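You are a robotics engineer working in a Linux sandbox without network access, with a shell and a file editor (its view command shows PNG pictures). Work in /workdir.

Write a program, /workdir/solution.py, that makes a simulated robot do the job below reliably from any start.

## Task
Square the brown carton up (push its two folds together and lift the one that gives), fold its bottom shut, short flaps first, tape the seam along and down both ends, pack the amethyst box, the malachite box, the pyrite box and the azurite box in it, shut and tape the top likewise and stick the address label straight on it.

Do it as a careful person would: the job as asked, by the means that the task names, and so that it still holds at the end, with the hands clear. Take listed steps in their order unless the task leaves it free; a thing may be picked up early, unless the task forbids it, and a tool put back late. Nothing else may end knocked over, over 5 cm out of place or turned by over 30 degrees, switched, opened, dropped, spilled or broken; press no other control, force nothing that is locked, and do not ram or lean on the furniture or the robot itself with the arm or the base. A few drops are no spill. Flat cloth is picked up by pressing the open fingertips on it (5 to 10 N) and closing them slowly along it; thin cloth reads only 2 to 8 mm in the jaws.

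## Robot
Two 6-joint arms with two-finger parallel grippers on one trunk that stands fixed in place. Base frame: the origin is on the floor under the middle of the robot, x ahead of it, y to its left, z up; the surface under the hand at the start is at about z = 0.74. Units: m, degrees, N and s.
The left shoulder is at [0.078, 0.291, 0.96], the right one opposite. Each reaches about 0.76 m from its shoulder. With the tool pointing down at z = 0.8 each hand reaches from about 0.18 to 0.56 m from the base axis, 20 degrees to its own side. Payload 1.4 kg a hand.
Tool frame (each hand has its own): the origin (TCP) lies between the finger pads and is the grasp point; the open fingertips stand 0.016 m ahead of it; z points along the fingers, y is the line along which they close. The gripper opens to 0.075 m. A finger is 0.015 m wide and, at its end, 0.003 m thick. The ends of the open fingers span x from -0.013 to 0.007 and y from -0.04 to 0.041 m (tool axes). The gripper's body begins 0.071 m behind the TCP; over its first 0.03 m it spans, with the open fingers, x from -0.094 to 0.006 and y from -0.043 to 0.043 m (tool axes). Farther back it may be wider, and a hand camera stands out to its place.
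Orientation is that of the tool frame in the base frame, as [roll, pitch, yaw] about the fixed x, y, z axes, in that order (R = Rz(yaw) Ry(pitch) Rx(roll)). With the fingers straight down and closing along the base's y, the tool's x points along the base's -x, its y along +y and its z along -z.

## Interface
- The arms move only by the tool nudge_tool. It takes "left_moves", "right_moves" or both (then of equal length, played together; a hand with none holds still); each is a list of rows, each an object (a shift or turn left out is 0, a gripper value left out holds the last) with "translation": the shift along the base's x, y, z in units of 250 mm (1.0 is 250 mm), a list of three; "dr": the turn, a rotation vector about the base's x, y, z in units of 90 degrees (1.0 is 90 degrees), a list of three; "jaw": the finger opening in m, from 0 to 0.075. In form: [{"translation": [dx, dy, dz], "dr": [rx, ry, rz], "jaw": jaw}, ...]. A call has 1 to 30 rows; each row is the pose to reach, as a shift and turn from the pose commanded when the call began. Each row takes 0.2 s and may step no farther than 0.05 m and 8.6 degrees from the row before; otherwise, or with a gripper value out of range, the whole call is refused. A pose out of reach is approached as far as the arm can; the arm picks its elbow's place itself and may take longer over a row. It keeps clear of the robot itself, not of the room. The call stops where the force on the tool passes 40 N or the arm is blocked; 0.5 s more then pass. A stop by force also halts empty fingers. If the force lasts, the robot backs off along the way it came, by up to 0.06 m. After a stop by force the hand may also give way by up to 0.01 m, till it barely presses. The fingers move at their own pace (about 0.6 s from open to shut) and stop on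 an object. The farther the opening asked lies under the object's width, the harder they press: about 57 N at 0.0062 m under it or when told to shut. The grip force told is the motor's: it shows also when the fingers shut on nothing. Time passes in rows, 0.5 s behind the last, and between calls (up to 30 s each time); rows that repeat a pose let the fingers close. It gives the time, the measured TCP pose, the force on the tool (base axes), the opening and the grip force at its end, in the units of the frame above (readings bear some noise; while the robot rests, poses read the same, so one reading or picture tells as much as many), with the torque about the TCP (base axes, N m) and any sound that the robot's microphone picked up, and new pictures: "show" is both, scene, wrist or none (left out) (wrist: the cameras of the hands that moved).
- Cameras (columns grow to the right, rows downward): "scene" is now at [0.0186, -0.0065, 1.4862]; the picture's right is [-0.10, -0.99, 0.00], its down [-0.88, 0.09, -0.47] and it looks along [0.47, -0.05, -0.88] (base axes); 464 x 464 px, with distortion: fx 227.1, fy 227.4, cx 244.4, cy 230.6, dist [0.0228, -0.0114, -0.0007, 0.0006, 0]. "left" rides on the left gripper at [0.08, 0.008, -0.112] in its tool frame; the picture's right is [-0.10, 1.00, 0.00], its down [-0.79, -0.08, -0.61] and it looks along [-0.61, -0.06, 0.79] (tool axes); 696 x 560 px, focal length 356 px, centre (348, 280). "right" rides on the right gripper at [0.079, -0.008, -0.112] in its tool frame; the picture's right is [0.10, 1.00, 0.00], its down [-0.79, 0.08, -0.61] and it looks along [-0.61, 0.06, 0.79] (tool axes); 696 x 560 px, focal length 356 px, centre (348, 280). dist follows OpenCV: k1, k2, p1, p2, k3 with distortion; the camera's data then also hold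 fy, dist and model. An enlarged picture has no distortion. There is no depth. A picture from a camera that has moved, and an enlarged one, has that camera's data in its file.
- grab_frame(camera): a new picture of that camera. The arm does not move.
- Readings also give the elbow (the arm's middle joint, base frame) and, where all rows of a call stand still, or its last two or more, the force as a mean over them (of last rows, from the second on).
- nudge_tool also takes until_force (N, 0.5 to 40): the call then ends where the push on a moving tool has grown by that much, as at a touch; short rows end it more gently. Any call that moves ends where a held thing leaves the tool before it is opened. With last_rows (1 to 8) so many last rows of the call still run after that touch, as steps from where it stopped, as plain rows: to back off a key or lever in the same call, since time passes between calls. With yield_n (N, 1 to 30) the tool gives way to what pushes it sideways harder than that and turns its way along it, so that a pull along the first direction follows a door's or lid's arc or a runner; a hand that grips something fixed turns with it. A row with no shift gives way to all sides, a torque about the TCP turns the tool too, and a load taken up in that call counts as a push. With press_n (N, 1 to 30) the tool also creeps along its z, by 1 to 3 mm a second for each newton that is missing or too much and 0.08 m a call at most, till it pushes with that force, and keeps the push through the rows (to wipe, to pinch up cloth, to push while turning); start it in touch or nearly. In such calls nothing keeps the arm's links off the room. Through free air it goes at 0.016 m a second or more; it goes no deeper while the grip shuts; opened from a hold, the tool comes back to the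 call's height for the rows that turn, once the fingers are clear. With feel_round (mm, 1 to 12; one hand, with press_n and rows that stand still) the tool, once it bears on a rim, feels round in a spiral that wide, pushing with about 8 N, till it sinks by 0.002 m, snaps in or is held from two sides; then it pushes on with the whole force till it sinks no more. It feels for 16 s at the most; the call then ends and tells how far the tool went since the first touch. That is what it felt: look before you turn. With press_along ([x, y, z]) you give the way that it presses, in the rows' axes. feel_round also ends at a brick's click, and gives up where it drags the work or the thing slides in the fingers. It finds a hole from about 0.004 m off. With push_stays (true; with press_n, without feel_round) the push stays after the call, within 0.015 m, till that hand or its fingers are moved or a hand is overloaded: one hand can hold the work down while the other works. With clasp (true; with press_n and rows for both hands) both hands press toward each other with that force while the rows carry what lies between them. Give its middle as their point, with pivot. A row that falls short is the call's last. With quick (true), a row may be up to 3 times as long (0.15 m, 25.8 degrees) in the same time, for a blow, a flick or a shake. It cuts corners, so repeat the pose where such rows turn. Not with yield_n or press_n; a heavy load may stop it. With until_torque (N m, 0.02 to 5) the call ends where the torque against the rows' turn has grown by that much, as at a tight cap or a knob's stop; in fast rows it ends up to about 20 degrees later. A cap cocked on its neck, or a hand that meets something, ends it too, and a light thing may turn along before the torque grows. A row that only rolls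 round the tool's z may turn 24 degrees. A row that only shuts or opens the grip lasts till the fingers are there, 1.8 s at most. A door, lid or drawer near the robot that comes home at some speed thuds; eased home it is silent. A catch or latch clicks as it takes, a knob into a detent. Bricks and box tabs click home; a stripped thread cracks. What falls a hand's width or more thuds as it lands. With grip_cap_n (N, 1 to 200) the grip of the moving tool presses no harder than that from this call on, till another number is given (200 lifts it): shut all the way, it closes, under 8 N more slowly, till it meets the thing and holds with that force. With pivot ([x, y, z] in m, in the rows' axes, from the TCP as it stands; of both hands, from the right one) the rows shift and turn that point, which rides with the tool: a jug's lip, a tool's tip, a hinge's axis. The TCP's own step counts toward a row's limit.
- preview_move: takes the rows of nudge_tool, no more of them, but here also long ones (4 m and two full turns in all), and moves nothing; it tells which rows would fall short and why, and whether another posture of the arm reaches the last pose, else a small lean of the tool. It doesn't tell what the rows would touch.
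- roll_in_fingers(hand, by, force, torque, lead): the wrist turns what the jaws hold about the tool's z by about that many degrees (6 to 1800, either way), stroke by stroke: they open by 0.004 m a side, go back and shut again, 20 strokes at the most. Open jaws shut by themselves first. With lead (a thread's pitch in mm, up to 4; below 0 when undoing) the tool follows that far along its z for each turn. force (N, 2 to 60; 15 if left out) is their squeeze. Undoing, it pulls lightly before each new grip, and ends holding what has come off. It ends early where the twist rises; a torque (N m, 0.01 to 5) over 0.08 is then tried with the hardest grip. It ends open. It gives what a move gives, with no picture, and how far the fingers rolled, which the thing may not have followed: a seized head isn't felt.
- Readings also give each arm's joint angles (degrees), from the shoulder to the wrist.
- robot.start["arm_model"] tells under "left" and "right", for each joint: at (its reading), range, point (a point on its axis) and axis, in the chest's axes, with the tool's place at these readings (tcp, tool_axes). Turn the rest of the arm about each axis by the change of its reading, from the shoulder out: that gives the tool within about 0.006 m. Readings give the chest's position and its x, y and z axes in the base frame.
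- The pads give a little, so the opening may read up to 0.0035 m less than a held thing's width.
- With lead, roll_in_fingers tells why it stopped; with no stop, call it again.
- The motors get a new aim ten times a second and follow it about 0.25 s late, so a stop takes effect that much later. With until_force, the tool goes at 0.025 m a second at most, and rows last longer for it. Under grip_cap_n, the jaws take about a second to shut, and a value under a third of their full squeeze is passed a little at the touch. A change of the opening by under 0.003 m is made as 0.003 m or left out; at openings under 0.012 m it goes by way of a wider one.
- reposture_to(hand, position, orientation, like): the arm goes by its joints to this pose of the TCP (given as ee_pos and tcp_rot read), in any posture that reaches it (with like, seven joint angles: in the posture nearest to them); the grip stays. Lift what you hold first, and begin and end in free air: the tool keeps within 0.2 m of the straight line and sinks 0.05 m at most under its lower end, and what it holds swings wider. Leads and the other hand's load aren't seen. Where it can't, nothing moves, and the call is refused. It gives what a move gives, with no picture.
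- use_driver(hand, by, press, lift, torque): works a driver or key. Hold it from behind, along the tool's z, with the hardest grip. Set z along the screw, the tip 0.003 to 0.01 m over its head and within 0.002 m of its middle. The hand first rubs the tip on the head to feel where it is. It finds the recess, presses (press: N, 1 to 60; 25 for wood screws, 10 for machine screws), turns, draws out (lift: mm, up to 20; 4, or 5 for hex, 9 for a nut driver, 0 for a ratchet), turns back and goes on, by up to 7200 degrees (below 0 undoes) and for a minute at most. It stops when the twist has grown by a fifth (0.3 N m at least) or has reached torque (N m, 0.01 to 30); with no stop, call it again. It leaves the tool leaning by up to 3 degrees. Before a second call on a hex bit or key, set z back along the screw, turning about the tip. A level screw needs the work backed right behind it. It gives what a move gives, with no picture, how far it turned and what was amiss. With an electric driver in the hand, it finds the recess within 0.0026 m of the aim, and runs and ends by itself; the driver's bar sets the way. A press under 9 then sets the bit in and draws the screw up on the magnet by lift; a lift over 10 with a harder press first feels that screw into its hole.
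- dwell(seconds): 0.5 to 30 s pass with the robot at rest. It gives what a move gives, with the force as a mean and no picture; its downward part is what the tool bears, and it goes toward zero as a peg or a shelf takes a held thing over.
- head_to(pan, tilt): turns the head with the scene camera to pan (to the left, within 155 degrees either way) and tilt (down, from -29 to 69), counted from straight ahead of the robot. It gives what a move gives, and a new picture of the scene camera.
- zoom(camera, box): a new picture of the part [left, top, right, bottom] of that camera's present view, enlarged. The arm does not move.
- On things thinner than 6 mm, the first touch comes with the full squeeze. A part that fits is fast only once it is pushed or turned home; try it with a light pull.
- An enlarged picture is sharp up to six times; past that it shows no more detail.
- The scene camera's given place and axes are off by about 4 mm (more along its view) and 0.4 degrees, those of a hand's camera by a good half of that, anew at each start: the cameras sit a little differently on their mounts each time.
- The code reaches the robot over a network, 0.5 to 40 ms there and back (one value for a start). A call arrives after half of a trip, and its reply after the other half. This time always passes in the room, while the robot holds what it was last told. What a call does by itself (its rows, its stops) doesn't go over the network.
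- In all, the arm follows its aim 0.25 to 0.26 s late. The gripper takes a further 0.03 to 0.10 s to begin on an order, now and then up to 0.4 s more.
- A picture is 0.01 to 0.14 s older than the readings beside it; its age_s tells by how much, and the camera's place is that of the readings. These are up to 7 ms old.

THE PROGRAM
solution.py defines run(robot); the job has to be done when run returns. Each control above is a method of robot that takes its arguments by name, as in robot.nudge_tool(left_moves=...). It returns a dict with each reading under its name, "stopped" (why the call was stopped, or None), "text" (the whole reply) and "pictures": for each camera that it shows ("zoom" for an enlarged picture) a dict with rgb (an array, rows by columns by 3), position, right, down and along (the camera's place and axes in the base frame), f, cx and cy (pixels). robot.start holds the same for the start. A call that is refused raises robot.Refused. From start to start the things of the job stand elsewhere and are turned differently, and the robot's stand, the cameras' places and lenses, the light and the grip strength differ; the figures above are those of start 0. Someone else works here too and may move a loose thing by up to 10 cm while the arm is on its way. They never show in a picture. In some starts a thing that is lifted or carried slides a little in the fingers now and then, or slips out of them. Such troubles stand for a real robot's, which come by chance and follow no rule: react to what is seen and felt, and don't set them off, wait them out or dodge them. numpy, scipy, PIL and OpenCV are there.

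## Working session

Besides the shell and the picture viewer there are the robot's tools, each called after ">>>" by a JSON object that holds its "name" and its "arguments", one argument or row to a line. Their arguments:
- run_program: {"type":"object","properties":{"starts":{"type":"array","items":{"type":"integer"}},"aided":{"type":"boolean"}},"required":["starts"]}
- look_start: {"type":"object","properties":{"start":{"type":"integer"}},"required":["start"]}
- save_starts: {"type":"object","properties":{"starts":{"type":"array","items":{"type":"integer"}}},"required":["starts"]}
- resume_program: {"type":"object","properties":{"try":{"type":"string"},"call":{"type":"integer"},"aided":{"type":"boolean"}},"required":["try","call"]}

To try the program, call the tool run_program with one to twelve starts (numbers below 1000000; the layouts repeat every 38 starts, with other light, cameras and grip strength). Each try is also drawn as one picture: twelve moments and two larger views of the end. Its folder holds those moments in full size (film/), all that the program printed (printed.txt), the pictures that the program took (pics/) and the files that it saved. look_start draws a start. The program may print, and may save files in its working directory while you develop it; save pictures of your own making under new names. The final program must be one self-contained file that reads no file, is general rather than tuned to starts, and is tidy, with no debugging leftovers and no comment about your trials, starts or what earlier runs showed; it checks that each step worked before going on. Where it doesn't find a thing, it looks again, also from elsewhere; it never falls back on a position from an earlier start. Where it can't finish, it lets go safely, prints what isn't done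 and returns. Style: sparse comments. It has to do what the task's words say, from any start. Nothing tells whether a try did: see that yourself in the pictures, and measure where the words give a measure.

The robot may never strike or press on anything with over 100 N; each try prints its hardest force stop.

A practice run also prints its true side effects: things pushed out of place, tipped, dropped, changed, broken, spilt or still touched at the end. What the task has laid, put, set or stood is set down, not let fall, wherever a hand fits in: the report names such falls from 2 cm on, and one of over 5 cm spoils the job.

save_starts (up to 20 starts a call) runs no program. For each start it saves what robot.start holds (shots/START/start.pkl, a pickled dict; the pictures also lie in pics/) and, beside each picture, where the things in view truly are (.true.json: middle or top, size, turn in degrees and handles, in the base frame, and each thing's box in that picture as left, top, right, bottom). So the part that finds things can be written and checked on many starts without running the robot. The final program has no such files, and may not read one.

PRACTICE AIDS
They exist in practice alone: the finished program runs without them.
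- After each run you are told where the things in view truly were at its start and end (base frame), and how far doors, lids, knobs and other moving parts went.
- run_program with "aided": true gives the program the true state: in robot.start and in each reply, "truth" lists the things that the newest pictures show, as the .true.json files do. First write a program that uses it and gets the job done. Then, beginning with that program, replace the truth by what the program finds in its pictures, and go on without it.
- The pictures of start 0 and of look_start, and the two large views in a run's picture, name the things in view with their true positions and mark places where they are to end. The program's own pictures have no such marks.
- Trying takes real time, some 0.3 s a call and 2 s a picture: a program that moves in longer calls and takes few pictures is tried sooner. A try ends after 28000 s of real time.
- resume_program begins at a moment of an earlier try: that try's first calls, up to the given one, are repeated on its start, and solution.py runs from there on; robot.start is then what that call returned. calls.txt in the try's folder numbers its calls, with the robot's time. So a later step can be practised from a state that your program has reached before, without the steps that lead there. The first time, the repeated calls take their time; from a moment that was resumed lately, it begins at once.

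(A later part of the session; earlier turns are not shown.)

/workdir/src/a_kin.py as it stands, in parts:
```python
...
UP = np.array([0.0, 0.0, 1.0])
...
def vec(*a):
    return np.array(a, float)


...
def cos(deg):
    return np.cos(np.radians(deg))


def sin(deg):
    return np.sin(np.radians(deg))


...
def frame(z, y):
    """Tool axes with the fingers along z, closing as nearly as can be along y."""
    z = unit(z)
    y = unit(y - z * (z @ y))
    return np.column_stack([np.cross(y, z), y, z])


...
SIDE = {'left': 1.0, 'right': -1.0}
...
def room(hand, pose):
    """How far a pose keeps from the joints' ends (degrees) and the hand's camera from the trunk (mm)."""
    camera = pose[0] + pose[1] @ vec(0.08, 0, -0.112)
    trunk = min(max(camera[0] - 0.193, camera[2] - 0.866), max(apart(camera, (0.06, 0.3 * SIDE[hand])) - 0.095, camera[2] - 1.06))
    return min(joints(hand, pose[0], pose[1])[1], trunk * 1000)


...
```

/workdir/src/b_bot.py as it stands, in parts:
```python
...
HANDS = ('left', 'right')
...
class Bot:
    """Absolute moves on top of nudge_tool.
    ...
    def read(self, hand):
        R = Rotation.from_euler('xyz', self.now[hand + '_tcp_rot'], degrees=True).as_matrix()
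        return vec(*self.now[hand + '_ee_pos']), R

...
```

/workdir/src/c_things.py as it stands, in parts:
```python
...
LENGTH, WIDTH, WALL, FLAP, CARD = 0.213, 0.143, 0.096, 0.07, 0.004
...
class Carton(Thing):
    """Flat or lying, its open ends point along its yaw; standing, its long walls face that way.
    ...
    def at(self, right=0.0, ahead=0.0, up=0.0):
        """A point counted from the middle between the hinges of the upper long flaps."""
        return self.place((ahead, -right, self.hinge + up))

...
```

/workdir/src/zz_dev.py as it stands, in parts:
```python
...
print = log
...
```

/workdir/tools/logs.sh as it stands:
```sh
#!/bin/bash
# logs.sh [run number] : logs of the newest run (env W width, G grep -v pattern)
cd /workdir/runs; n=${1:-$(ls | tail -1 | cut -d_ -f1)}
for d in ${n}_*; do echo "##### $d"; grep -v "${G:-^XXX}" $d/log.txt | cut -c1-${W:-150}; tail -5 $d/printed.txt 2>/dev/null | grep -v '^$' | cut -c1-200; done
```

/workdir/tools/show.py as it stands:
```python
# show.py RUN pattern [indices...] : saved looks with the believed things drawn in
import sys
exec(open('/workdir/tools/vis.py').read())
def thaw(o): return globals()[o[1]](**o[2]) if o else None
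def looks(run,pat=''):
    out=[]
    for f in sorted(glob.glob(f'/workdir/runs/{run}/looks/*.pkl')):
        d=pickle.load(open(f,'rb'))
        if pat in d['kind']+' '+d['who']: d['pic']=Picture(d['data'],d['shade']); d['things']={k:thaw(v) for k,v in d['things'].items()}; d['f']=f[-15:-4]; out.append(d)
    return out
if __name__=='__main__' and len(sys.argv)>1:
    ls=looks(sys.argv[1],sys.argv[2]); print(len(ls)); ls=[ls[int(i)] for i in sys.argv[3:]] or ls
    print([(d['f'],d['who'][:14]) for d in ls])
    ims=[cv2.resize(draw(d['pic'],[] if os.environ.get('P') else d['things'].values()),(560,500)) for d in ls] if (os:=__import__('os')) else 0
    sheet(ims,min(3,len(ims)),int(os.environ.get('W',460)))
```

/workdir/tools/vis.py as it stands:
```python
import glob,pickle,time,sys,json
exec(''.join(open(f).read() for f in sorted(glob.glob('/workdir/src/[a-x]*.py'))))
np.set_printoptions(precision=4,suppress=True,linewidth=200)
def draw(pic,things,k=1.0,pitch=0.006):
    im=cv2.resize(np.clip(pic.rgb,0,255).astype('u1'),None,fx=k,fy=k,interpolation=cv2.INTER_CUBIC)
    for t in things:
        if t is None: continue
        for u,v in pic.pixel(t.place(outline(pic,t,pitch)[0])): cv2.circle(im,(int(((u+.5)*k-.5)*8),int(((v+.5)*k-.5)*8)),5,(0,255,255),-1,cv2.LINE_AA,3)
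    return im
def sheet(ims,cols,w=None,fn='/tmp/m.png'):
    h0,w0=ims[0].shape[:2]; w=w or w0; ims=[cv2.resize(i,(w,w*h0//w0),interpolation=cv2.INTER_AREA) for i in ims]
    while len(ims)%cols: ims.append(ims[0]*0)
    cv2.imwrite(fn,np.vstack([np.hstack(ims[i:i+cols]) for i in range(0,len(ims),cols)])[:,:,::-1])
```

>>> {"name": "run_program", "arguments": {
  "starts": [1,7,8,4],
  "aided": true
}}

```text
start 1: the program ran to its end; ended at 292 s after 158 calls; force stops 0; side effects: swap carton back bottom is still touched; swap carton front bottom is still touched; picture: runs/084_start1/film.png
truly, at the start (base frame, m): brown carton middle [0.452, -0.073, 0.742], turned -83.0 degrees; amethyst box middle [0.296, 0.078, 0.757], turned -148.0 degrees; brown carton inside top [0.41, -0.078, 0.813], turned -83.0 degrees; malachite box middle [0.474, 0.156, 0.757], turned 132.0 degrees; pyrite box middle [0.358, 0.169, 0.757], turned 94.0 degrees; azurite box middle [0.402, 0.293, 0.757], turned 99.0 degrees; address label middle [0.574, 0.171, 0.815], turned -89.0 degrees; brown carton left bottom flap middle [0.368, -0.048, 0.748], turned to 0.0 degrees (shut 90.0, open 0.0); brown carton front bottom flap middle [0.369, -0.083, 0.742], turned to 0.0 degrees (shut 90.0, open 0.0); brown carton left wall middle [0.448, -0.038, 0.748], turned to 2.0 degrees (shut 90.0, open 0.0); brown carton back bottom flap middle [0.385, -0.222, 0.751], turned to 0.0 degrees (shut 90.0, open 0.0); brown carton left top flap middle [0.527, -0.029, 0.748], turned to 0.0 degrees (shut 90.0, open 0.0); brown carton back wall middle [0.468, -0.212, 0.751], turned to 178.0 degrees (shut 90.0, open 0.0); brown carton front top flap middle [0.535, -0.063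, 0.742], turned to 0.0 degrees (shut 90.0, open 0.0); label feeder middle [0.6, 0.172, 0.777], turned -89.0 degrees; brown carton back top flap middle [0.552, -0.202, 0.751], turned to 0.0 degrees (shut 90.0, open 0.0)
truly, at the end (base frame, m): brown carton middle [0.305, -0.082, 0.863], turned -82.0 degrees; amethyst box middle [0.294, 0.263, 0.757], turned -178.0 degrees; brown carton inside top [0.377, -0.072, 0.903], turned -82.0 degrees; malachite box middle [0.444, 0.203, 0.757], turned 139.0 degrees; pyrite box middle [0.358, 0.169, 0.757], turned 94.0 degrees; azurite box middle [0.402, 0.293, 0.757], turned 99.0 degrees; address label middle [0.574, 0.171, 0.815], turned -89.0 degrees; brown carton front bottom flap middle [0.308, -0.082, 0.946], turned to -0.0 degrees (shut 90.0, open 0.0); brown carton back bottom flap middle [0.463, -0.066, 0.939], turned to -21.6 degrees (shut 90.0, open 0.0); brown carton left bottom flap middle [0.366, -0.004, 0.899], turned to 98.7 degrees (shut 90.0, open 0.0); brown carton back wall middle [0.448, -0.068, 0.858], turned to 92.6 degrees (shut 90.0, open 0.0); brown carton right bottom flap middle [0.389, -0.146, 0.898], turned to 100.6 degrees (shut 90.0, open 0.0); brown carton left wall middle [0.362, 0.031, 0.861], turned to 87.4 degrees (shut 90.0, open 0.0); brown carton right wall middle [0.392, -0.181, 0.861], turned to 87.4 degrees (shut 90.0, open 0.0); brown carton front top flap middle [0.302, -0.083, 0.779], turned to -1.4 degrees (shut 90.0, open 0.0); brown carton back top flap middle [0.442, -0.069, 0.775], turned to 6.4 degrees (shut 90.0, open 0.0)
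truly, parts that move: brown carton left bottom flap turns from 90 (shut) to 0 (open) degrees: 0 at the start, 0 to 166.6 on the way, 98.7 at the end; brown carton front bottom flap turns from 90 (shut) to 0 (open) degrees: 0 at the start, -0.7 to 13.8 on the way, -0 at the end; brown carton left wall turns from 90 (shut) to 0 (open) degrees: 2 at the start, 2 to 135 on the way, 87.4 at the end; brown carton back bottom flap turns from 90 (shut) to 0 (open) degrees: 0 at the start, -21.6 to 88.9 on the way, -21.6 at the end; brown carton left top flap turns from 90 (shut) to 0 (open) degrees: 0 at the start, 0 to 0 on the way, 0 at the end; brown carton back wall turns from 90 (shut) to 0 (open) degrees: 178 at the start, 45 to 178 on the way, 92.6 at the end; brown carton front top flap turns from 90 (shut) to 0 (open) degrees: 0 at the start, -10.6 to 1.5 on the way, -1.4 at the end; brown carton back top flap turns from 90 (shut) to 0 (open) degrees: 0 at the start, 0 to 19.6 on the way, 6.4 at the end

start 7: the program ran to its end; ended at 159 s after 94 calls; force stops 1, the hardest at 40 N; side effects: swap carton right is still touched; picture: runs/084_start7/film.png
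truly, at the start (base frame, m): amethyst box middle [0.317, 0.057, 0.757], turned 73.0 degrees; brown carton inside top [0.517, -0.192, 0.813], turned 103.0 degrees; malachite box middle [0.416, 0.266, 0.757], turned 102.0 degrees; pyrite box middle [0.625, -0.034, 0.757], turned -27.0 degrees; azurite box middle [0.45, 0.116, 0.757], turned 156.0 degrees; address label middle [0.581, 0.079, 0.815], turned -86.0 degrees; brown carton back top flap middle [0.362, -0.085, 0.751], turned to 0.0 degrees (shut 90.0, open 0.0); brown carton back wall middle [0.444, -0.066, 0.751], turned to 178.0 degrees (shut 90.0, open 0.0); brown carton front top flap middle [0.394, -0.221, 0.742], turned to 0.0 degrees (shut 90.0, open 0.0); brown carton right wall middle [0.435, -0.031, 0.744], turned to 2.0 degrees (shut 90.0, open 0.0); brown carton left top flap middle [0.406, -0.254, 0.748], turned to 0.0 degrees (shut 90.0, open 0.0); brown carton left wall middle [0.484, -0.236, 0.748], turned to 2.0 degrees (shut 90.0, open 0.0); brown carton back bottom flap middle [0.525, -0.046, 0.751], turned to 0.0 degrees (shut 90.0, open 0.0); brown carton right bottom flap middle [0.513, -0.013, 0.744], turned to -0.0 degrees (shut 90.0, open 0.0); brown carton front bottom flap middle [0.558, -0.182, 0.742], turned to 0.0 degrees (shut 90.0, open 0.0); brown carton left bottom flap middle [0.562, -0.217, 0.748], turned to 0.0 degrees (shut 90.0, open 0.0)
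truly, at the end (base frame, m): brown carton middle [0.356, -0.168, 0.742], turned 89.0 degrees; amethyst box middle [0.316, 0.203, 0.757], turned -179.0 degrees; malachite box middle [0.416, 0.266, 0.757], turned 102.0 degrees; pyrite box middle [0.34, 0.295, 0.757], turned 19.0 degrees; azurite box middle [0.48, 0.168, 0.757], turned 160.0 degrees; address label middle [0.581, 0.079, 0.815], turned -86.0 degrees; brown carton right wall middle [0.357, -0.102, 0.802], turned to 124.8 degrees (shut 90.0, open 0.0); brown carton right top flap middle [0.277, -0.101, 0.802], turned to 0.0 degrees (shut 90.0, open 0.0); brown carton right bottom flap middle [0.437, -0.103, 0.802], turned to -0.0 degrees (shut 90.0, open 0.0); brown carton back wall middle [0.355, -0.249, 0.86], turned to 55.2 degrees (shut 90.0, open 0.0); brown carton back top flap middle [0.272, -0.248, 0.86], turned to 0.0 degrees (shut 90.0, open 0.0); brown carton back bottom flap middle [0.439, -0.249, 0.86], turned to 0.0 degrees (shut 90.0, open 0.0); brown carton front top flap middle [0.272, -0.168, 0.742], turned to 0.1 degrees (shut 90.0, open 0.0); brown carton left wall middle [0.355, -0.315, 0.8], turned to 124.8 degrees (shut 90.0, open 0.0); brown carton left top flap middle [0.275, -0.314, 0.8], turned to 0.3 degrees (shut 90.0, open 0.0); brown carton left bottom flap middle [0.435, -0.316, 0.8], turned to 0.0 degrees (shut 90.0, open 0.0)
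truly, parts that move: brown carton back top flap turns from 90 (shut) to 0 (open) degrees: 0 at the start, 0 to 0 on the way, 0 at the end; brown carton back wall turns from 90 (shut) to 0 (open) degrees: 178 at the start, 45.8 to 178 on the way, 55.2 at the end; brown carton front top flap turns from 90 (shut) to 0 (open) degrees: 0 at the start, 0 to 0.1 on the way, 0.1 at the end; brown carton right wall turns from 90 (shut) to 0 (open) degrees: 2 at the start, 2 to 134.2 on the way, 124.8 at the end; brown carton left top flap turns from 90 (shut) to 0 (open) degrees: 0 at the start, 0 to 0.4 on the way, 0.3 at the end; brown carton left wall turns from 90 (shut) to 0 (open) degrees: 2 at the start, 2 to 134.2 on the way, 124.8 at the end; brown carton back bottom flap turns from 90 (shut) to 0 (open) degrees: 0 at the start, 0 to 0 on the way, 0 at the end; brown carton right bottom flap turns from 90 (shut) to 0 (open) degrees: -0 at the start, -0 to -0 on the way, -0 at the end

start 8: the program ran to its end; ended at 180 s after 116 calls; force stops 0; side effects: none; picture: runs/084_start8/film.png
truly, at the start (base frame, m): brown carton middle [0.508, -0.171, 0.742], turned -128.0 degrees; amethyst box middle [0.341, 0.006, 0.757], turned -158.0 degrees; brown carton inside top [0.475, -0.145, 0.813], turned -128.0 degrees; malachite box middle [0.364, 0.126, 0.757], turned 101.0 degrees; pyrite box middle [0.522, 0.074, 0.757], turned -105.0 degrees; azurite box middle [0.489, 0.199, 0.757], turned 14.0 degrees; address label middle [0.65, 0.14, 0.815], turned -98.0 degrees; brown carton back bottom flap middle [0.356, -0.229, 0.751], turned to 0.0 degrees (shut 90.0, open 0.0); brown carton front bottom flap middle [0.442, -0.119, 0.742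], turned to 0.0 degrees (shut 90.0, open 0.0); brown carton left bottom flap middle [0.467, -0.094, 0.748], turned to 0.0 degrees (shut 90.0, open 0.0); brown carton back wall middle [0.421, -0.281, 0.751], turned to 178.0 degrees (shut 90.0, open 0.0); brown carton left wall middle [0.53, -0.144, 0.748], turned to 2.0 degrees (shut 90.0, open 0.0); brown carton back top flap middle [0.487, -0.333, 0.751], turned to 0.0 degrees (shut 90.0, open 0.0); brown carton front top flap middle [0.574, -0.224, 0.742], turned to 0.0 degrees (shut 90.0, open 0.0); brown carton left top flap middle [0.593, -0.194, 0.748], turned to 0.0 degrees (shut 90.0, open 0.0); label feeder middle [0.676, 0.136, 0.777], turned -98.0 degrees
truly, at the end (base frame, m): brown carton middle [0.405, -0.046, 0.742], turned -98.0 degrees; amethyst box middle [0.36, 0.294, 0.757], turned 179.0 degrees; brown carton inside top [0.363, -0.04, 0.813], turned -98.0 degrees; malachite box middle [0.361, 0.195, 0.757], turned 179.0 degrees; pyrite box middle [0.523, 0.075, 0.757], turned -103.0 degrees; azurite box middle [0.489, 0.199, 0.757], turned 14.0 degrees; address label middle [0.65, 0.14, 0.815], turned -98.0 degrees; brown carton right bottom flap middle [0.302, -0.196, 0.781], turned to -0.0 degrees (shut 90.0, open 0.0); brown carton back bottom flap middle [0.305, -0.148, 0.824], turned to 0.0 degrees (shut 90.0, open 0.0); brown carton right wall middle [0.381, -0.208, 0.781], turned to 34.1 degrees (shut 90.0, open 0.0); brown carton back wall middle [0.388, -0.16, 0.824], turned to 145.9 degrees (shut 90.0, open 0.0)
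truly, parts that move: brown carton back bottom flap turns from 90 (shut) to 0 (open) degrees: 0 at the start, 0 to 0 on the way, 0 at the end; brown carton front bottom flap turns from 90 (shut) to 0 (open) degrees: 0 at the start, 0 to 0.9 on the way, 0.9 at the end; brown carton left bottom flap turns from 90 (shut) to 0 (open) degrees: 0 at the start, 0 to 0 on the way, 0 at the end; brown carton back wall turns from 90 (shut) to 0 (open) degrees: 178 at the start, 85.9 to 178 on the way, 145.9 at the end; brown carton left wall turns from 90 (shut) to 0 (open) degrees: 2 at the start, 2 to 94.1 on the way, 34.1 at the end; brown carton back top flap turns from 90 (shut) to 0 (open) degrees: 0 at the start, 0 to 0 on the way, 0 at the end; brown carton front top flap turns from 90 (shut) to 0 (open) degrees: 0 at the start, 0 to 0 on the way, 0 at the end; brown carton left top flap turns from 90 (shut) to 0 (open) degrees: 0 at the start, 0 to 0.4 on the way, 0.4 at the end

start 4: the program ran to its end; ended at 514 s after 240 calls; force stops 0; side effects: none; picture: runs/084_start4/film.png
truly, at the start (base frame, m): brown carton middle [0.43, -0.035, 0.742], turned -90.0 degrees; amethyst box middle [0.335, 0.172, 0.757], turned -85.0 degrees; brown carton inside top [0.387, -0.035, 0.813], turned -90.0 degrees; malachite box middle [0.328, 0.37, 0.757], turned -53.0 degrees; pyrite box middle [0.577, 0.111, 0.757], turned 16.0 degrees; azurite box middle [0.462, 0.319, 0.757], turned -9.0 degrees; address label middle [0.56, 0.22, 0.815], turned -90.0 degrees; brown carton left bottom flap middle [0.35, 0.0, 0.748], turned to 0.0 degrees (shut 90.0, open 0.0); brown carton front bottom flap middle [0.346, -0.035, 0.742], turned to 0.0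 degrees (shut 90.0, open 0.0); brown carton left wall middle [0.429, 0.0, 0.748], turned to 2.0 degrees (shut 90.0, open 0.0); brown carton back bottom flap middle [0.346, -0.175, 0.751], turned to 0.0 degrees (shut 90.0, open 0.0); brown carton back wall middle [0.43, -0.175, 0.751], turned to 178.0 degrees (shut 90.0, open 0.0); brown carton left top flap middle [0.509, 0.0, 0.748], turned to 0.0 degrees (shut 90.0, open 0.0); brown carton front top flap middle [0.513, -0.035, 0.742], turned to 0.0 degrees (shut 90.0, open 0.0); label feeder middle [0.586, 0.22, 0.777], turned -90.0 degrees; brown carton back top flap middle [0.513, -0.175, 0.751], turned to 0.0 degrees (shut 90.0, open 0.0)
truly, at the end (base frame, m): brown carton middle [0.402, -0.073, 0.742], turned 90.0 degrees; amethyst box middle [0.335, 0.172, 0.757], turned -85.0 degrees; pyrite box middle [0.42, 0.226, 0.757], turned -2.0 degrees; azurite box middle [0.462, 0.319, 0.757], turned -9.0 degrees; address label middle [0.56, 0.22, 0.815], turned -90.0 degrees; brown carton left wall middle [0.402, -0.177, 0.814], turned to 87.2 degrees (shut 90.0, open 0.0); brown carton right wall middle [0.402, 0.037, 0.814], turned to 87.2 degrees (shut 90.0, open 0.0); brown carton left top flap middle [0.322, -0.177, 0.814], turned to 0.0 degrees (shut 90.0, open 0.0); brown carton right top flap middle [0.322, 0.037, 0.813], turned to -0.0 degrees (shut 90.0, open 0.0); brown carton left bottom flap middle [0.441, -0.142, 0.812], turned to 98.0 degrees (shut 90.0, open 0.0); brown carton back wall middle [0.402, -0.067, 0.885], turned to 92.8 degrees (shut 90.0, open 0.0); brown carton back top flap middle [0.318, -0.067, 0.885], turned to -0.3 degrees (shut 90.0, open 0.0); brown carton back bottom flap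 middle [0.45, -0.067, 0.85], turned to 90.5 degrees (shut 90.0, open 0.0); brown carton front bottom flap middle [0.45, -0.074, 0.777], turned to 90.5 degrees (shut 90.0, open 0.0); brown carton front top flap middle [0.318, -0.073, 0.743], turned to 1.3 degrees (shut 90.0, open 0.0); red tape gun middle [0.467, -0.406, 0.769], turned 42.0 degrees
truly, parts that move: brown carton left bottom flap turns from 90 (shut) to 0 (open) degrees: 0 at the start, 0 to 164.4 on the way, 98 at the end; brown carton front bottom flap turns from 90 (shut) to 0 (open) degrees: 0 at the start, 0 to 90.6 on the way, 90.5 at the end; brown carton left wall turns from 90 (shut) to 0 (open) degrees: 2 at the start, 2 to 135 on the way, 87.2 at the end; brown carton back bottom flap turns from 90 (shut) to 0 (open) degrees: 0 at the start, 0 to 90.7 on the way, 90.5 at the end; brown carton back wall turns from 90 (shut) to 0 (open) degrees: 178 at the start, 45 to 178 on the way, 92.8 at the end; brown carton left top flap turns from 90 (shut) to 0 (open) degrees: 0 at the start, 0 to 0 on the way, 0 at the end; brown carton front top flap turns from 90 (shut) to 0 (open) degrees: 0 at the start, -0.3 to 1.9 on the way, 1.3 at the end; brown carton back top flap turns from 90 (shut) to 0 (open) degrees: 0 at the start, -0.3 to 2.1 on the way, -0.3 at the end
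```

```bash
cd /workdir && G='see see_carton<hover\|^== [012]\|offsets' W=135 tools/logs.sh | sed -e 's/see see_carton<//' -e 's/ T[-0-9?\/]*$//' 
```

```text
##### 084_start1
  cam [5 2] flat [458 -144] 7 False spot [370 -80] edge 0.25 gun [516 -538] 3
  TROUBLE the amethyst box is not in the fingers
  171 square_up<DO [388 -107] y2 s0 sc0.57 err[50 3] C[343 -108 814] y-88 t0 W? B?/-0/0/0
== 3 stand_up t=171.1
   swing 20:.22 30:.27 40:.28 50:.29 60:.21 70:.23 80:.22 90:.26 100:.22 110:.34 120:.32 130:.39 140:.44 150:.42 160:.31
   swung 145 -39 18
   swing 20:.33 30:.30 40:.32 50:.36 60:.30 70:.29 80:.29 90:.34 100:.38 110:.36 120:.37 130:.36 140:.35 150:.29 160:.30
   swung 95 -39 -22
  211 tip_over<stand_up<DO [389 -79] y-1 s5 sc0.50 err[3 2] C[390 -80 859] y-92 t90 W95 B0/-0/0/0
  221 straighten<stand_up<DO [375 -83] y-1 s3 sc0.50 err[3 -1] C[376 -81 859] y-92 t90 W94 B0/-0/0/0
== 4 fold_shut t=221.4
  260 fold_shut<DO [375 -82] y1 s0 sc0.45 err  y-90 t90 W? B?/101/0/?
  TROUBLE the long flaps catch on the short ones
FAILED Trouble('the long flaps catch on the short ones')
C[376 -75 860] y-82 t92 W87 B99/101/-0/-22
##### 084_start4
  cam [3 -4] flat [426 -104] 0 False spot [370 -70] edge 0.29 gun [459 -404] 11
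  118 square_up<DO [398 -59] y-9 s-3 sc0.54 err  y-99 t0 W? B?/-0/?/?
== 3 stand_up t=117.6
   swing 20:.32 30:.31 40:.31 50:.32 60:.29 70:.45 80:.37 90:.31 100:.31 110:.32 120:.34 130:.35 140:.37 150:.43 160:.43
   swung 70 -39 18
  146 tip_over<stand_up<DO [372 -69] y0 s0 sc0.54 err[1 -3] C[374 -70 859] y-90 t90 W91 B0/-0/0/0
== 4 fold_shut t=145.8
  183 fold_shut<DO [372 -71] y1 s0 sc0.47 err  y-89 t90 W? B?/101/0/?
  228 fold_shut<DO [370 -71] y-6 s0 sc0.52 err  y-95 t90 W? B?/101/53/?
== 5 tape_end t=227.5
   gun 0.76 [12 -6 -5] -2
   gun 0.78 [-11 -9 -8] 1
  265 stroke<tape_end<DO [370 -69] y-5 s0 sc0.52 err[1 1] C[373 -75 859] y-95 t90 W? B100/101/53/53
   roller [12 12 0]
  278 stroke<tape_end<DO [373 -70] y-6 s0 sc0.50 err[1 0] C[375 -75 859] y-96 t90 W87 B100/100/91/90
  332 end_is_taped<tape_end<DO [374 -70] y-6 s0 sc0.44 err  y-96 t90 W? B?/100/?/?
   wall 0.004 0.0 #################################.................
   seam 0.58 0.59 0.6 0.61 0.63 0.64 0.65 0.66
== 6 turn_round t=332.1
  356 turn_round<DO [373 -86] y7 s0 sc0.44 err[-0 -1] C[376 -88 859] y98 t90 W87 B100/?/?/91
== 7 tape_end t=355.9
   gun 0.77 [-5 1 -8] 2
  377 stroke<tape_end<DO [373 -84] y8 s0 sc0.44 err[-0 0] C[376 -88 859] y98 t90 W87 B100/100/91/91
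   roller [13 6 0]
  390 stroke<tape_end<DO [374 -84] y8 s0 sc0.42 err[0 0] C[377 -88 859] y99 t90 W87 B100/100/91/91
  444 end_is_taped<tape_end<DO [374 -84] y8 s0 sc0.41 err[0 1] C[377 -88 859] y99 t90 W87 B100/?/?/91
   wall 0.0 0.0 ..###############################.................
   seam 0.61 0.6 0.61 0.63 0.62 0.63 0.66 0.67
== 8 turn_upright t=443.8
   swing 20:.39 30:.32 40:.32 50:.34 60:.43 70:.53 80:.43 90:.50 100:.35 110:.39 120:.35 130:.32 140:.29 150:.30 160:.35
   swung 70 -39 21
  470 tip_over<turn_upright<DO [373 -66] y0 s0 sc0.59 err[-0 1] C[377 -70 814] y90 t0 W87 B99/?/90/91
   swing 20:.43 30:.36 40:.29 50:.29 60:.26 70:.29 80:.24 90:.34 100:.35 110:.42 120:.32 130:.44 140:.44 150:.46 160:.33
   swung 155 -39 21
   swing 20:.30 30:.30 40:.27 50:.28 60:.24 70:.32 80:.33 90:.30 100:.28 110:.33 120:.34 130:.32 140:.37 150:.40 160:.51
   swung 160 -39 -19
  512 tip_over<turn_upright<DO None sc0.30 err C[402 -70 814] y90 t0 W87 B98/?/90/90
  512 see_carton<tip_over<turn_ None sc0.31 err C[402 -70 814] y90 t0 W87 B98/?/90/90
  TROUBLE the carton is not as expected
FAILED Trouble('the carton is not as expected')
C[402 -70 814] y90 t0 W87 B98/?/90/90
##### 084_start7
  cam [1 5] flat [458 -145] 13 True spot [350 -140] edge 0.29 gun [479 -500] 35
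  TROUBLE a move ended early: right hand out of reach, approached as far as the arm can
   !! reach push_open<square_up<DO left -4 [49. 74. 15. 83. 81. 46.]
  TROUBLE a move ended early: stopped in row 11 (left hand): the force on the tool passed its limit at 40 N (the readings are from afte
   !! reach DO left -19 [50. 69. 14. 85. 79. 47.]
FAILED Trouble('a move ended early: left hand out of reach, approached as far as the arm can')
C[356 -208 801] W125 B0/-0/?/0
##### 084_start8
  cam [-7 -3] flat [470 -224] -38 False spot [370 -70] edge 0.27 gun [570 -428] 32
  162 square_up<DO None sc0.14 err C[396 -103 783] y-98 t0 W? B?/-0/?/0
  162 see_carton<square_up<DO None sc0.14 err C[396 -103 783] y-98 t0 W? B?/-0/?/0
  TROUBLE the carton is not as expected
  168 square_up<DO None sc0.14 err C[396 -103 783] y-98 t0 W? B?/-0/?/0
  168 see_carton<square_up<DO None sc0.14 err C[396 -103 783] y-98 t0 W? B?/-0/?/0
  TROUBLE the carton is not as expected
  173 square_up<DO None sc0.14 err C[396 -103 783] y-98 t0 W? B?/-0/?/0
  173 see_carton<square_up<DO None sc0.13 err C[396 -103 783] y-98 t0 W? B?/-0/?/0
  TROUBLE the carton is not as expected
  178 square_up<DO None sc0.14 err C[396 -103 783] y-98 t0 W? B?/-0/?/0
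  178 see_carton<square_up<DO None sc0.14 err C[396 -103 783] y-98 t0 W? B?/-0/?/0
  TROUBLE the carton is not as expected
FAILED Trouble('the carton is not as expected')
C[396 -103 783] y-98 t0 W? B?/-0/?/0
```

```bash
cd /workdir && for r in 084_start1 084_start4; do echo $r; grep -E "tip_over|let_go" runs/$r/moves.txt | grep -v "travel\|settle" | awk '{ $2=substr($2,1,6); print}' | sed -e 's/ w[0-9-]*//g' -e 's/ B[-0-9?].*$//' | cut -c1-140 | tail -13; done; cat > /tmp/v.py <<'E'
import sys; sys.argv=sys.argv[:1]
exec(open('/workdir/tools/show.py').read())
ls=[d for r in ('084_start1','084_start4') for d in looks(r,'') if d['who'].startswith('tip_over')]
print([(d['f'],[ (t.get('tilt'),t['yaw']) for t in d['now']['truth'] if t['name']=='brown carton']) for d in ls])
sheet([d['pic'].rgb.astype('u1') for d in ls],3,380)
E
python3 /tmp/v.py
```

```text
084_start1
179 take_b l[362 24 814] e[-1 -0 -0] r[375 -240 826] e[2 -1 2] C[392 -108 814] y-88 t0 W92
181 take_b l[361 0 816] e[-3 14 -12] r[368 -217 821] e[2 -9 -6] C[391 -106 814] y-88 t0 W92
186 tip_ov l[336 29 909] e[-2 9 -12] r[345 -192 913] e[-1 -11 -10] C[326 -82 886] y-92 t135 W95
196 tip_ov l[335 28 916] e[-3 12 -14] r[345 -188 917] e[-0 -8 -7] C[346 -79 876] y-92 t96 W95
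206 tip_ov l[382 31 917] e[-3 15 -13] r[391 -188 916] e[-1 -9 -7] C[392 -78 876] y-92 t95 W95
208 tip_ov l[377 29 886] e[6 11 -5] r[385 -189 883] e[6 -9 -4] C[391 -80 859] y-92 t90 W95
210 let_go l[371 57 879] e[-1 -0 -4] r[379 -217 880] e[-3 1 -3] C[390 -80 859] y-92 t90 W95
211 let_go l[368 67 906] e[-4 -0 -6] r[379 -227 908] e[-3 0 -5] C[390 -80 859] y-92 t90 W95
220 let_go l[367 55 854] e[-1 -2 -4] r[376 -216 856] e[-2 1 -3] C[376 -81 859] y-92 t90 W94
221 let_go l[365 66 883] e[-3 -1 -5] r[376 -226 883] e[-2 1 -6] C[376 -81 859] y-92 t90 W94
084_start4
464 tip_ov l[326 41 905] e[-0 11 -11] r[323 -181 906] e[-2 -11 -9] C[340 -72 882] y90 t3 W87
468 tip_ov l[362 42 837] e[-4 11 -3] r[363 -180 836] e[-4 -9 -3] C[377 -70 814] y91 t0 W87
469 let_go l[364 66 832] e[-2 -1 -4] r[363 -205 835] e[-3 2 -0] C[377 -70 814] y90 t0 W87
470 let_go l[362 76 861] e[-3 -1 -5] r[361 -215 863] e[-4 2 -3] C[377 -70 814] y90 t0 W87
475 take_b l[351 66 819] e[-1 -0 -0] r[354 -197 822] e[1 1 3] C[377 -70 814] y90 t0 W87
478 take_b l[349 44 817] e[-3 14 -13] r[352 -177 818] e[2 -10 -6] C[377 -66 814] y90 t0 W87
482 tip_ov l[340 42 853] e[-3 12 -13] r[341 -181 855] e[-1 -10 -11] C[365 -70 838] y91 t26 W87
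491 tip_ov l[340 41 859] e[-4 14 -14] r[341 -180 859] e[0 -10 -9] C[368 -70 857] y89 t11 W87
500 tip_ov l[340 40 864] e[-0 15 -15] r[341 -181 862] e[3 -11 -7] C[367 -71 870] y89 t34 W87
504 tip_ov l[490 41 863] e[1 17 -13] r[490 -179 861] e[1 -13 -8] C[516 -70 868] y89 t29 W87
509 tip_ov l[374 40 817] e[2 13 -8] r[376 -180 819] e[7 -10 -0] C[402 -70 814] y90 t0 W87
510 let_go l[374 67 812] e[-2 0 -5] r[375 -207 813] e[-1 -0 -4] C[402 -70 814] y90 t0 W87
512 let_go l[375 76 845] e[-1 -1 -2] r[373 -217 842] e[-3 0 -5] C[402 -70 814] y90 t0 W87
[('00186.0_027', [(132, -92.0)]), ('00196.3_028', [(96, -92.0)]), ('00131.5_019', [(71, -91.0)]), ('00457.3_041', [(3, 91.0)]), ('00481.8_044', [(26, 91.0)]), ('00491.0_045', [(11, 89.0)])]
```

View /tmp/m.png

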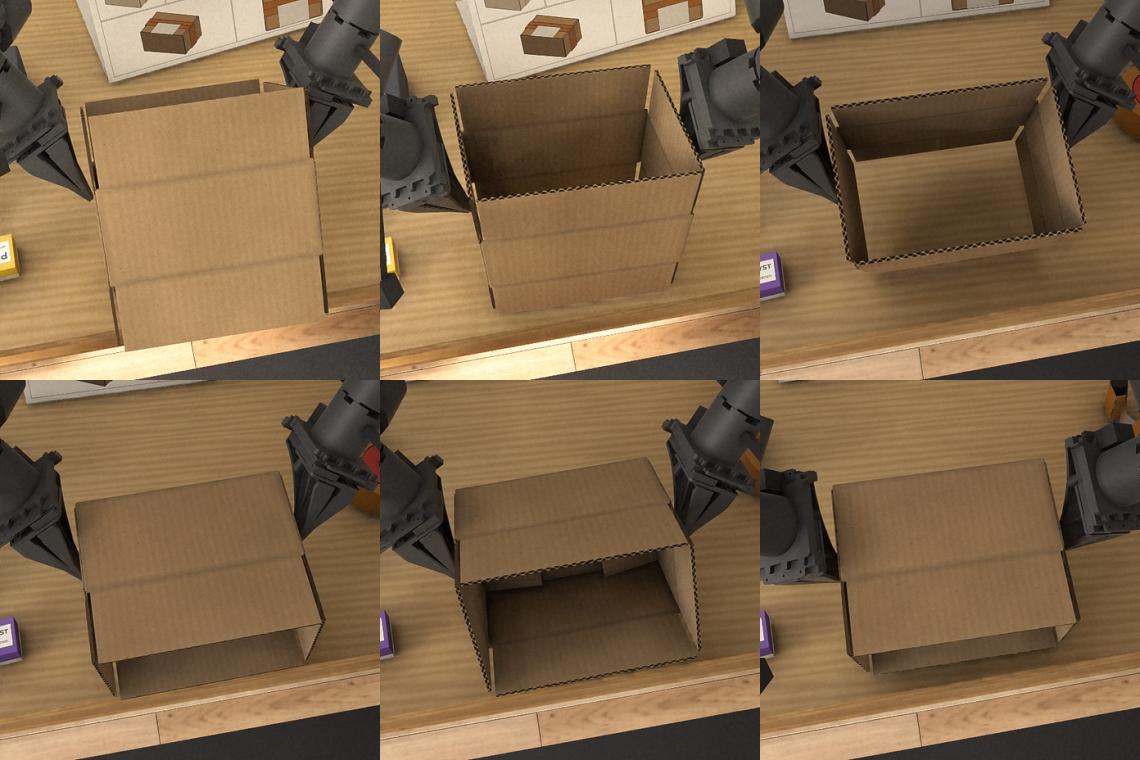

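```bash
cd /workdir && f(){ awk '{ $2=substr($2,1,6); print}' | sed -e 's/ w[0-9-]*//g' | cut -c1-150; }; echo long1; grep "fold_long" runs/084_start1/moves.txt | f | tail -13;  echo long4; grep "fold_long" runs/084_start4/moves.txt | f | sed -e 's/ e\[[^]]*\]//g' | sed -n 4,17p; echo open8; grep "push_open" runs/084_start8/moves.txt | grep -v "travel" | f | sed -e 's/ B[-0-9?].*$//' | tail -7; echo open7; grep -v "box" runs/084_start7/moves.txt | f | sed -e 's/ B[-0-9?].*$//' | tail -14
```

```text
long1
279 fold_l l[309 -82 943] e[-53 -34 39] r[424 -75 954] e[54 16 32] C[376 -80 859] y-90 t90 W91 B99/101/14/28 T?/?/-3/5
280 fold_l l[310 -81 943] e[-54 -37 42] r[423 -75 953] e[61 19 36] C[376 -80 859] y-90 t90 W91 B99/101/14/29 T?/?/-3/5
280 fold_l l[309 -82 943] e[-54 -37 42] r[420 -76 951] e[67 21 39] C[376 -80 859] y-90 t90 W91 B99/101/14/33 T?/?/-3/5
281 fold_l l[317 -82 941] e[-39 -41 57] r[380 -87 923] e[32 16 26] C[386 -80 858] y-90 t90 W91 B99/101/13/89 T?/?/-10/12
282 fold_l l[319 -82 942] e[-37 -41 57] r[371 -93 918] e[10 6 14] C[388 -80 857] y-90 t90 W91 B99/101/12/67 T?/-0/-11/?
283 fold_l l[324 -83 943] e[-31 -42 58] r[378 -92 921] e[1 -0 4] C[394 -80 857] y-90 t91 W91 B99/101/10/61 T?/?/-8/17
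284 fold_l l[328 -84 942] e[-13 -45 76] r[380 -92 912] e[1 2 8] C[399 -80 856] y-89 t91 W90 B99/101/10/64 T?/?/-10/20
285 fold_l l[328 -83 942] e[-13 -45 76] r[381 -92 914] e[-3 -1 2] C[399 -80 856] y-89 t91 W90 B99/101/10/64 T?/?/-10/20
286 fold_l l[330 -83 942] e[-11 -44 76] r[385 -91 915] e[-5 -3 -4] C[400 -79 856] y-88 t91 W90 B99/101/10/42 T?/?/-10/20
287 fold_l l[329 -83 939] e[6 -44 87] r[387 -93 903] e[1 3 10] C[402 -79 856] y-87 t91 W89 B99/101/10/49 T?/?/-10/20
287 fold_l l[329 -83 939] e[6 -44 87] r[387 -92 903] e[-1 2 6] C[402 -79 856] y-87 t91 W89 B99/101/10/49 T?/?/-10/20
288 fold_l l[329 -83 939] e[6 -44 87] r[388 -90 904] e[-1 1 3] C[402 -79 856] y-87 t91 W89 B99/101/10/48 T?/?/-10/20
292 fold_l l[297 -91 958] e[23 1 2] r[456 -68 959] e[-17 3 3] C[376 -75 860] y-82 t92 W87 B99/101/-0/-22 T?/?/-1/6
long4
193 settle r[473 -61 955] C[374 -72 859] y-89 t90 W89 B100/101/1/0 T?/?/0/1
194 fold_l l[281 -81 958] r[458 -60 961] C[374 -72 859] y-89 t90 W89 B100/101/1/0 T?/?/0/1
195 fold_l l[292 -81 959] r[448 -61 962] C[374 -73 859] y-91 t90 W90 B100/101/5/5 T?/?/0/1
196 fold_l l[302 -78 958] r[436 -62 961] C[374 -73 859] y-96 t90 W93 B100/101/11/12 T?/?/0/1
197 fold_l l[306 -78 957] r[431 -64 960] C[374 -74 859] y-96 t90 W92 B100/101/15/16 T?/?/1/1
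198 fold_l l[310 -78 956] r[428 -65 959] C[374 -74 859] y-96 t90 W91 B100/101/19/19 T?/?/0/1
199 fold_l l[312 -78 955] r[427 -65 959] C[374 -75 859] y-96 t90 W91 B100/101/22/19 T?/?/0/1
200 fold_l l[317 -78 953] r[424 -66 957] C[374 -75 859] y-96 t90 W91 B100/101/28/24 T?/?/0/1
201 fold_l l[329 -76 942] r[408 -68 947] C[373 -75 859] y-95 t90 W87 B100/101/52/48 T?/?/1/0
202 fold_l l[347 -64 927] r[387 -73 929] C[373 -75 859] y-95 t90 W87 B100/101/79/78 T?/?/1/0
203 fold_l l[345 -65 916] r[385 -76 918] C[373 -75 859] y-95 t90 W87 B100/101/91/90 T?/?/1/0
204 fold_l l[348 -72 916] r[394 -73 918] C[373 -75 859] y-95 t90 W87 B100/101/91/91 T?/?/1/0
205 fold_l l[347 -72 915] r[396 -72 917] C[373 -75 859] y-95 t90 W87 B100/101/91/91 T?/?/1/0
221 fold_l l[320 -79 954] r[418 -63 961] C[373 -75 859] y-95 t90 W87 B100/101/53/53 T?/?/1/0
open8
132 push_o l[409 0 745] e[6 45 -14] r[364 -325 820] e[5 -33 -8] C[382 -163 782] y-98 t0 W33
133 push_o l[409 1 745] e[2 28 -9] r[369 -306 846] e[4 -19 -5] C[386 -152 796] y-98 t0 W48
135 push_o l[410 2 744] e[1 9 1] r[381 -207 886] e[-1 -6 -0] C[391 -102 818] y-99 t1 W94
136 push_o r[382 -210 881] e[0 -4 4] C[392 -103 815] y-99 t1 W94
137 push_o l[411 35 786] e[-5 5 -7] C[399 -86 818] y-94 t1 W81
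145 push_o r[391 -122 829] e[-0 -4 4] C[396 -103 783] y-98 t0 W34
160 push_o r[378 -240 933] e[1 -1 -2] C[396 -103 783] y-98 t0 W34
open7
140 push_o r[354 -302 756] e[1 1 0] l[383 100 761] e[4 1 3] C[368 -96 746] W2
141 push_o r[356 -303 740] e[3 0 5] l[381 99 748] e[2 -0 10] C[368 -96 746] W2
143 push_o r[359 -288 741] e[9 -28 -1] l[377 75 751] e[-0 25 -4] C[368 -101 746] W2
145 push_o r[358 -286 741] e[12 -47 -10] l[379 72 757] e[1 51 -30] C[370 -102 748] W3
146 push_o r[358 -285 741] e[16 -69 -23] l[381 69 761] e[7 74 -44] C[370 -102 750] W5
147 push_o r[357 -286 741] e[12 -58 -17] l[383 66 786] e[8 58 -30] C[372 -105 762] W16
148 push_o r[357 -287 741] e[9 -44 -11] l[380 55 816] e[5 40 -17] C[370 -110 778] W29
149 push_o r[357 -288 741] e[7 -31 -6] l[377 36 845] e[3 26 -8] C[369 -120 793] W44
151 push_o r[357 -290 740] e[5 -17 -1] l[367 -73 892] e[-0 4 6] C[364 -175 816] W95
152 push_o l[367 -72 890] e[2 -3 20] C[364 -175 816] W95
154 push_o r[351 -309 783] e[-2 -1 -6] C[364 -175 813] W94
156 travel r[151 -499 928] e[3 -2 -3] C[364 -175 813] W94
158 push_o l[354 -151 858] e[0 0 0] C[360 -206 794] W134
159 DO l[352 -146 873] e[0 0 0] r[150 -498 952] e[0 0 0] C[356 -208 801] W125
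```

```bash
cd /workdir && f(){ awk '{ $2=substr($2,1,14); print}' | sed -e 's/ B[-0-9?].*$//' -e 's/ C\[[^]]*\]//' | cut -c1-120; }; grep -n "out of reach" runs/084_start7/calls.txt | cut -c1-200; sed -n 9,26p runs/084_start7/moves.txt | f; echo; sed -n 7,17p runs/084_start1/moves.txt | f
cat > /tmp/v.py <<'E'
exec(open('/workdir/tools/vis.py').read())
class B:
    offset={h:np.zeros(3) for h in HANDS}
    pose=Bot.pose
def pinch(c,h,flap,angle,beta,flip,back=0):
    s=SIDE[h]; inward=c.ahead*flap
    way,push=inward*sin(angle)+UP*cos(angle),inward*cos(angle)-UP*sin(angle)
    z=c.right*s*cos(beta)-way*sin(beta); R=frame(z,push)
    if (R[:,0]@way<0)!=flip: R=frame(z,-push)
    return B().pose(h,c.at(-s*0.088,-flap*WIDTH/2)+way*0.053-z*back,R,0,np.zeros(3))
cs=[Carton(vec(x,y,0),0,st) for x,y in ((0.34,-0.07),(0.37,-0.07),(0.35,-0.14),(0.44,-0.05),(0.44,0),(0.36,0)) for st in ('bottom up','upright')]
for h in HANDS:
  for flap in (1,-1):
    for flip in (False,True):
      for beta in (0,10,20,30,45):
        r=[min(room(h,pinch(c,h,flap,a,beta,flip,b)) for a,b in ((0,0),(0,.05),(25,0),(50,0),(45,.05),(76,0))) for c in cs]
        if max(r)>3: print(h,'near' if flap>0 else 'far','camdown' if flip else 'camup',beta,np.round(r).astype(int))
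E
python3 /tmp/v.py
```

```text
32 travel<travel< l[311 49 818] e[-3 -0 1] w68 W2
33 settle<take_bo l[315 47 817] e[0 -2 -0] w68 W2
35 take_box<move_ l[308 35 787] e[3 -0 2] w68 W2
36 settle<take_bo l[307 35 786] e[2 0 0] w68 W2
37 take_box<move_ l[309 36 759] e[3 0 1] w68 W2
38 settle<take_bo l[305 35 757] e[-1 0 -1] w68 W2
41 grip<take_box< l[303 36 755] e[-2 0 -3] w46 W2
42 take_box<move_ l[302 37 806] e[-4 2 -7] w46 W2
47 travel<travel< l[319 199 813] e[-3 -0 -4] w46 W?
50 move_box<clear l[322 199 757] e[-0 -1 -1] w46 W?
51 grip<move_box< l[321 200 755] e[-1 -1 -3] w66 W?
52 move_box<clear l[318 200 817] e[-5 -0 -5] w66 W?
56 travel<travel< l[139 492 927] e[-1 4 -4] w66 r[149 -499 925] e[2 -2 -6] w0 W?
57 travel<travel< l[139 492 927] e[-1 4 -4] w66 W?
63 travel<travel< r[614 -53 820] e[-1 -3 3] w75 W2
64 settle<take_bo r[615 -50 816] e[0 -0 -1] w75 W2
66 take_box<move_ r[628 -40 794] e[0 1 -4] w75 W2
66 settle<take_bo r[629 -41 794] e[1 -0 -4] w75 W2

30 travel<travel< l[295 79 818] e[-1 1 1] w68 y-83 t0 W2
32 take_box<move_ l[319 66 801] e[-2 -0 2] w68 y-83 t0 W2
33 settle<take_bo l[322 65 798] e[0 -1 -1] w68 y-83 t0 W2
34 take_box<move_ l[324 64 773] e[3 -2 3] w68 y-83 t0 W2
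35 settle<take_bo l[323 63 773] e[2 -3 2] w68 y-83 t0 W2
41 grip<take_box< l[320 66 769] e[-1 -0 -1] w0 y-83 t0 W2
43 grip<take_box< l[315 70 770] e[-5 4 -1] w68 y-83 t0 W2
44 DO l[319 68 814] e[-2 2 -7] w68 r[139 -487 979] e[1 0 -2] w0 y-83 t0 W2
48 travel<travel< l[138 503 925] e[0 3 -6] w68 r[139 -487 932] e[1 1 1] w0 y-83 t0 W?
55 travel<travel< l[138 503 925] e[-0 3 -6] w68 r[139 -487 932] e[1 1 1] w0 y-83 t0 W?
56 travel<travel< r[139 -487 932] e[1 1 1] w0 y-83 t0 W?
left near camdown 0 [   1  -18    6  -11    8   -9    5    0 -145 -156 -155 -169]
left near camdown 10 [  8   8   7   7  17  11   3   3 -10  -1   0   0]
left near camdown 20 [  3   3   3   3  10  10 -23 -15 -45 -40 -17  -9]
left near camdown 30 [ -4   5 -17  -9   5   5 -52 -45 -59 -52 -29 -21]
left far camup 20 [-15 -15 -12 -12 -28 -28  -2  -2  13  13  10  -4]
left far camup 30 [ -5 -11  -3  -4 -18 -18   5   5  16   9   9  -8]
left far camup 45 [  0 -14   2  -7 -11 -11   8   6  16   4   7 -15]
left far camdown 0 [  -6  -22   -1  -15    1  -12    4   -3 -137 -145 -151 -161]
left far camdown 10 [ -3 -21   2 -14   4 -10  10   0   8   0   0 -19]
left far camdown 20 [  0 -20   5 -14   8  -8  14   0  14  -1   1 -21]
left far camdown 30 [  3 -19   7 -12  11  -5  15   0  14  -3   2 -23]
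left far camdown 45 [ 11 -11  13  -7  19   3  11   2   8  -3   7 -21]
right far camup 20 [  9   3   7   9 -11   0   5  13  13  13  10  -4]
right far camup 30 [13 -6 13  0 -3  9  9 12 16  9  9 -8]
right far camup 45 [  7 -19  12 -10   4  -1   8   5  16   4   7 -15]
right far camdown 10 [-61 -61 -55 -55 -48 -48 -16 -16   8   0   0 -19]
right far camdown 20 [ -6 -23  -1 -13 -58 -58   1   1  14  -1   1 -21]
right far camdown 30 [  1 -32   7 -21 -23 -23   4  -3  14  -3   2 -23]
right far camdown 45 [ -3 -40   4 -27  -2 -33   1  -6   8  -3   7 -21]
```

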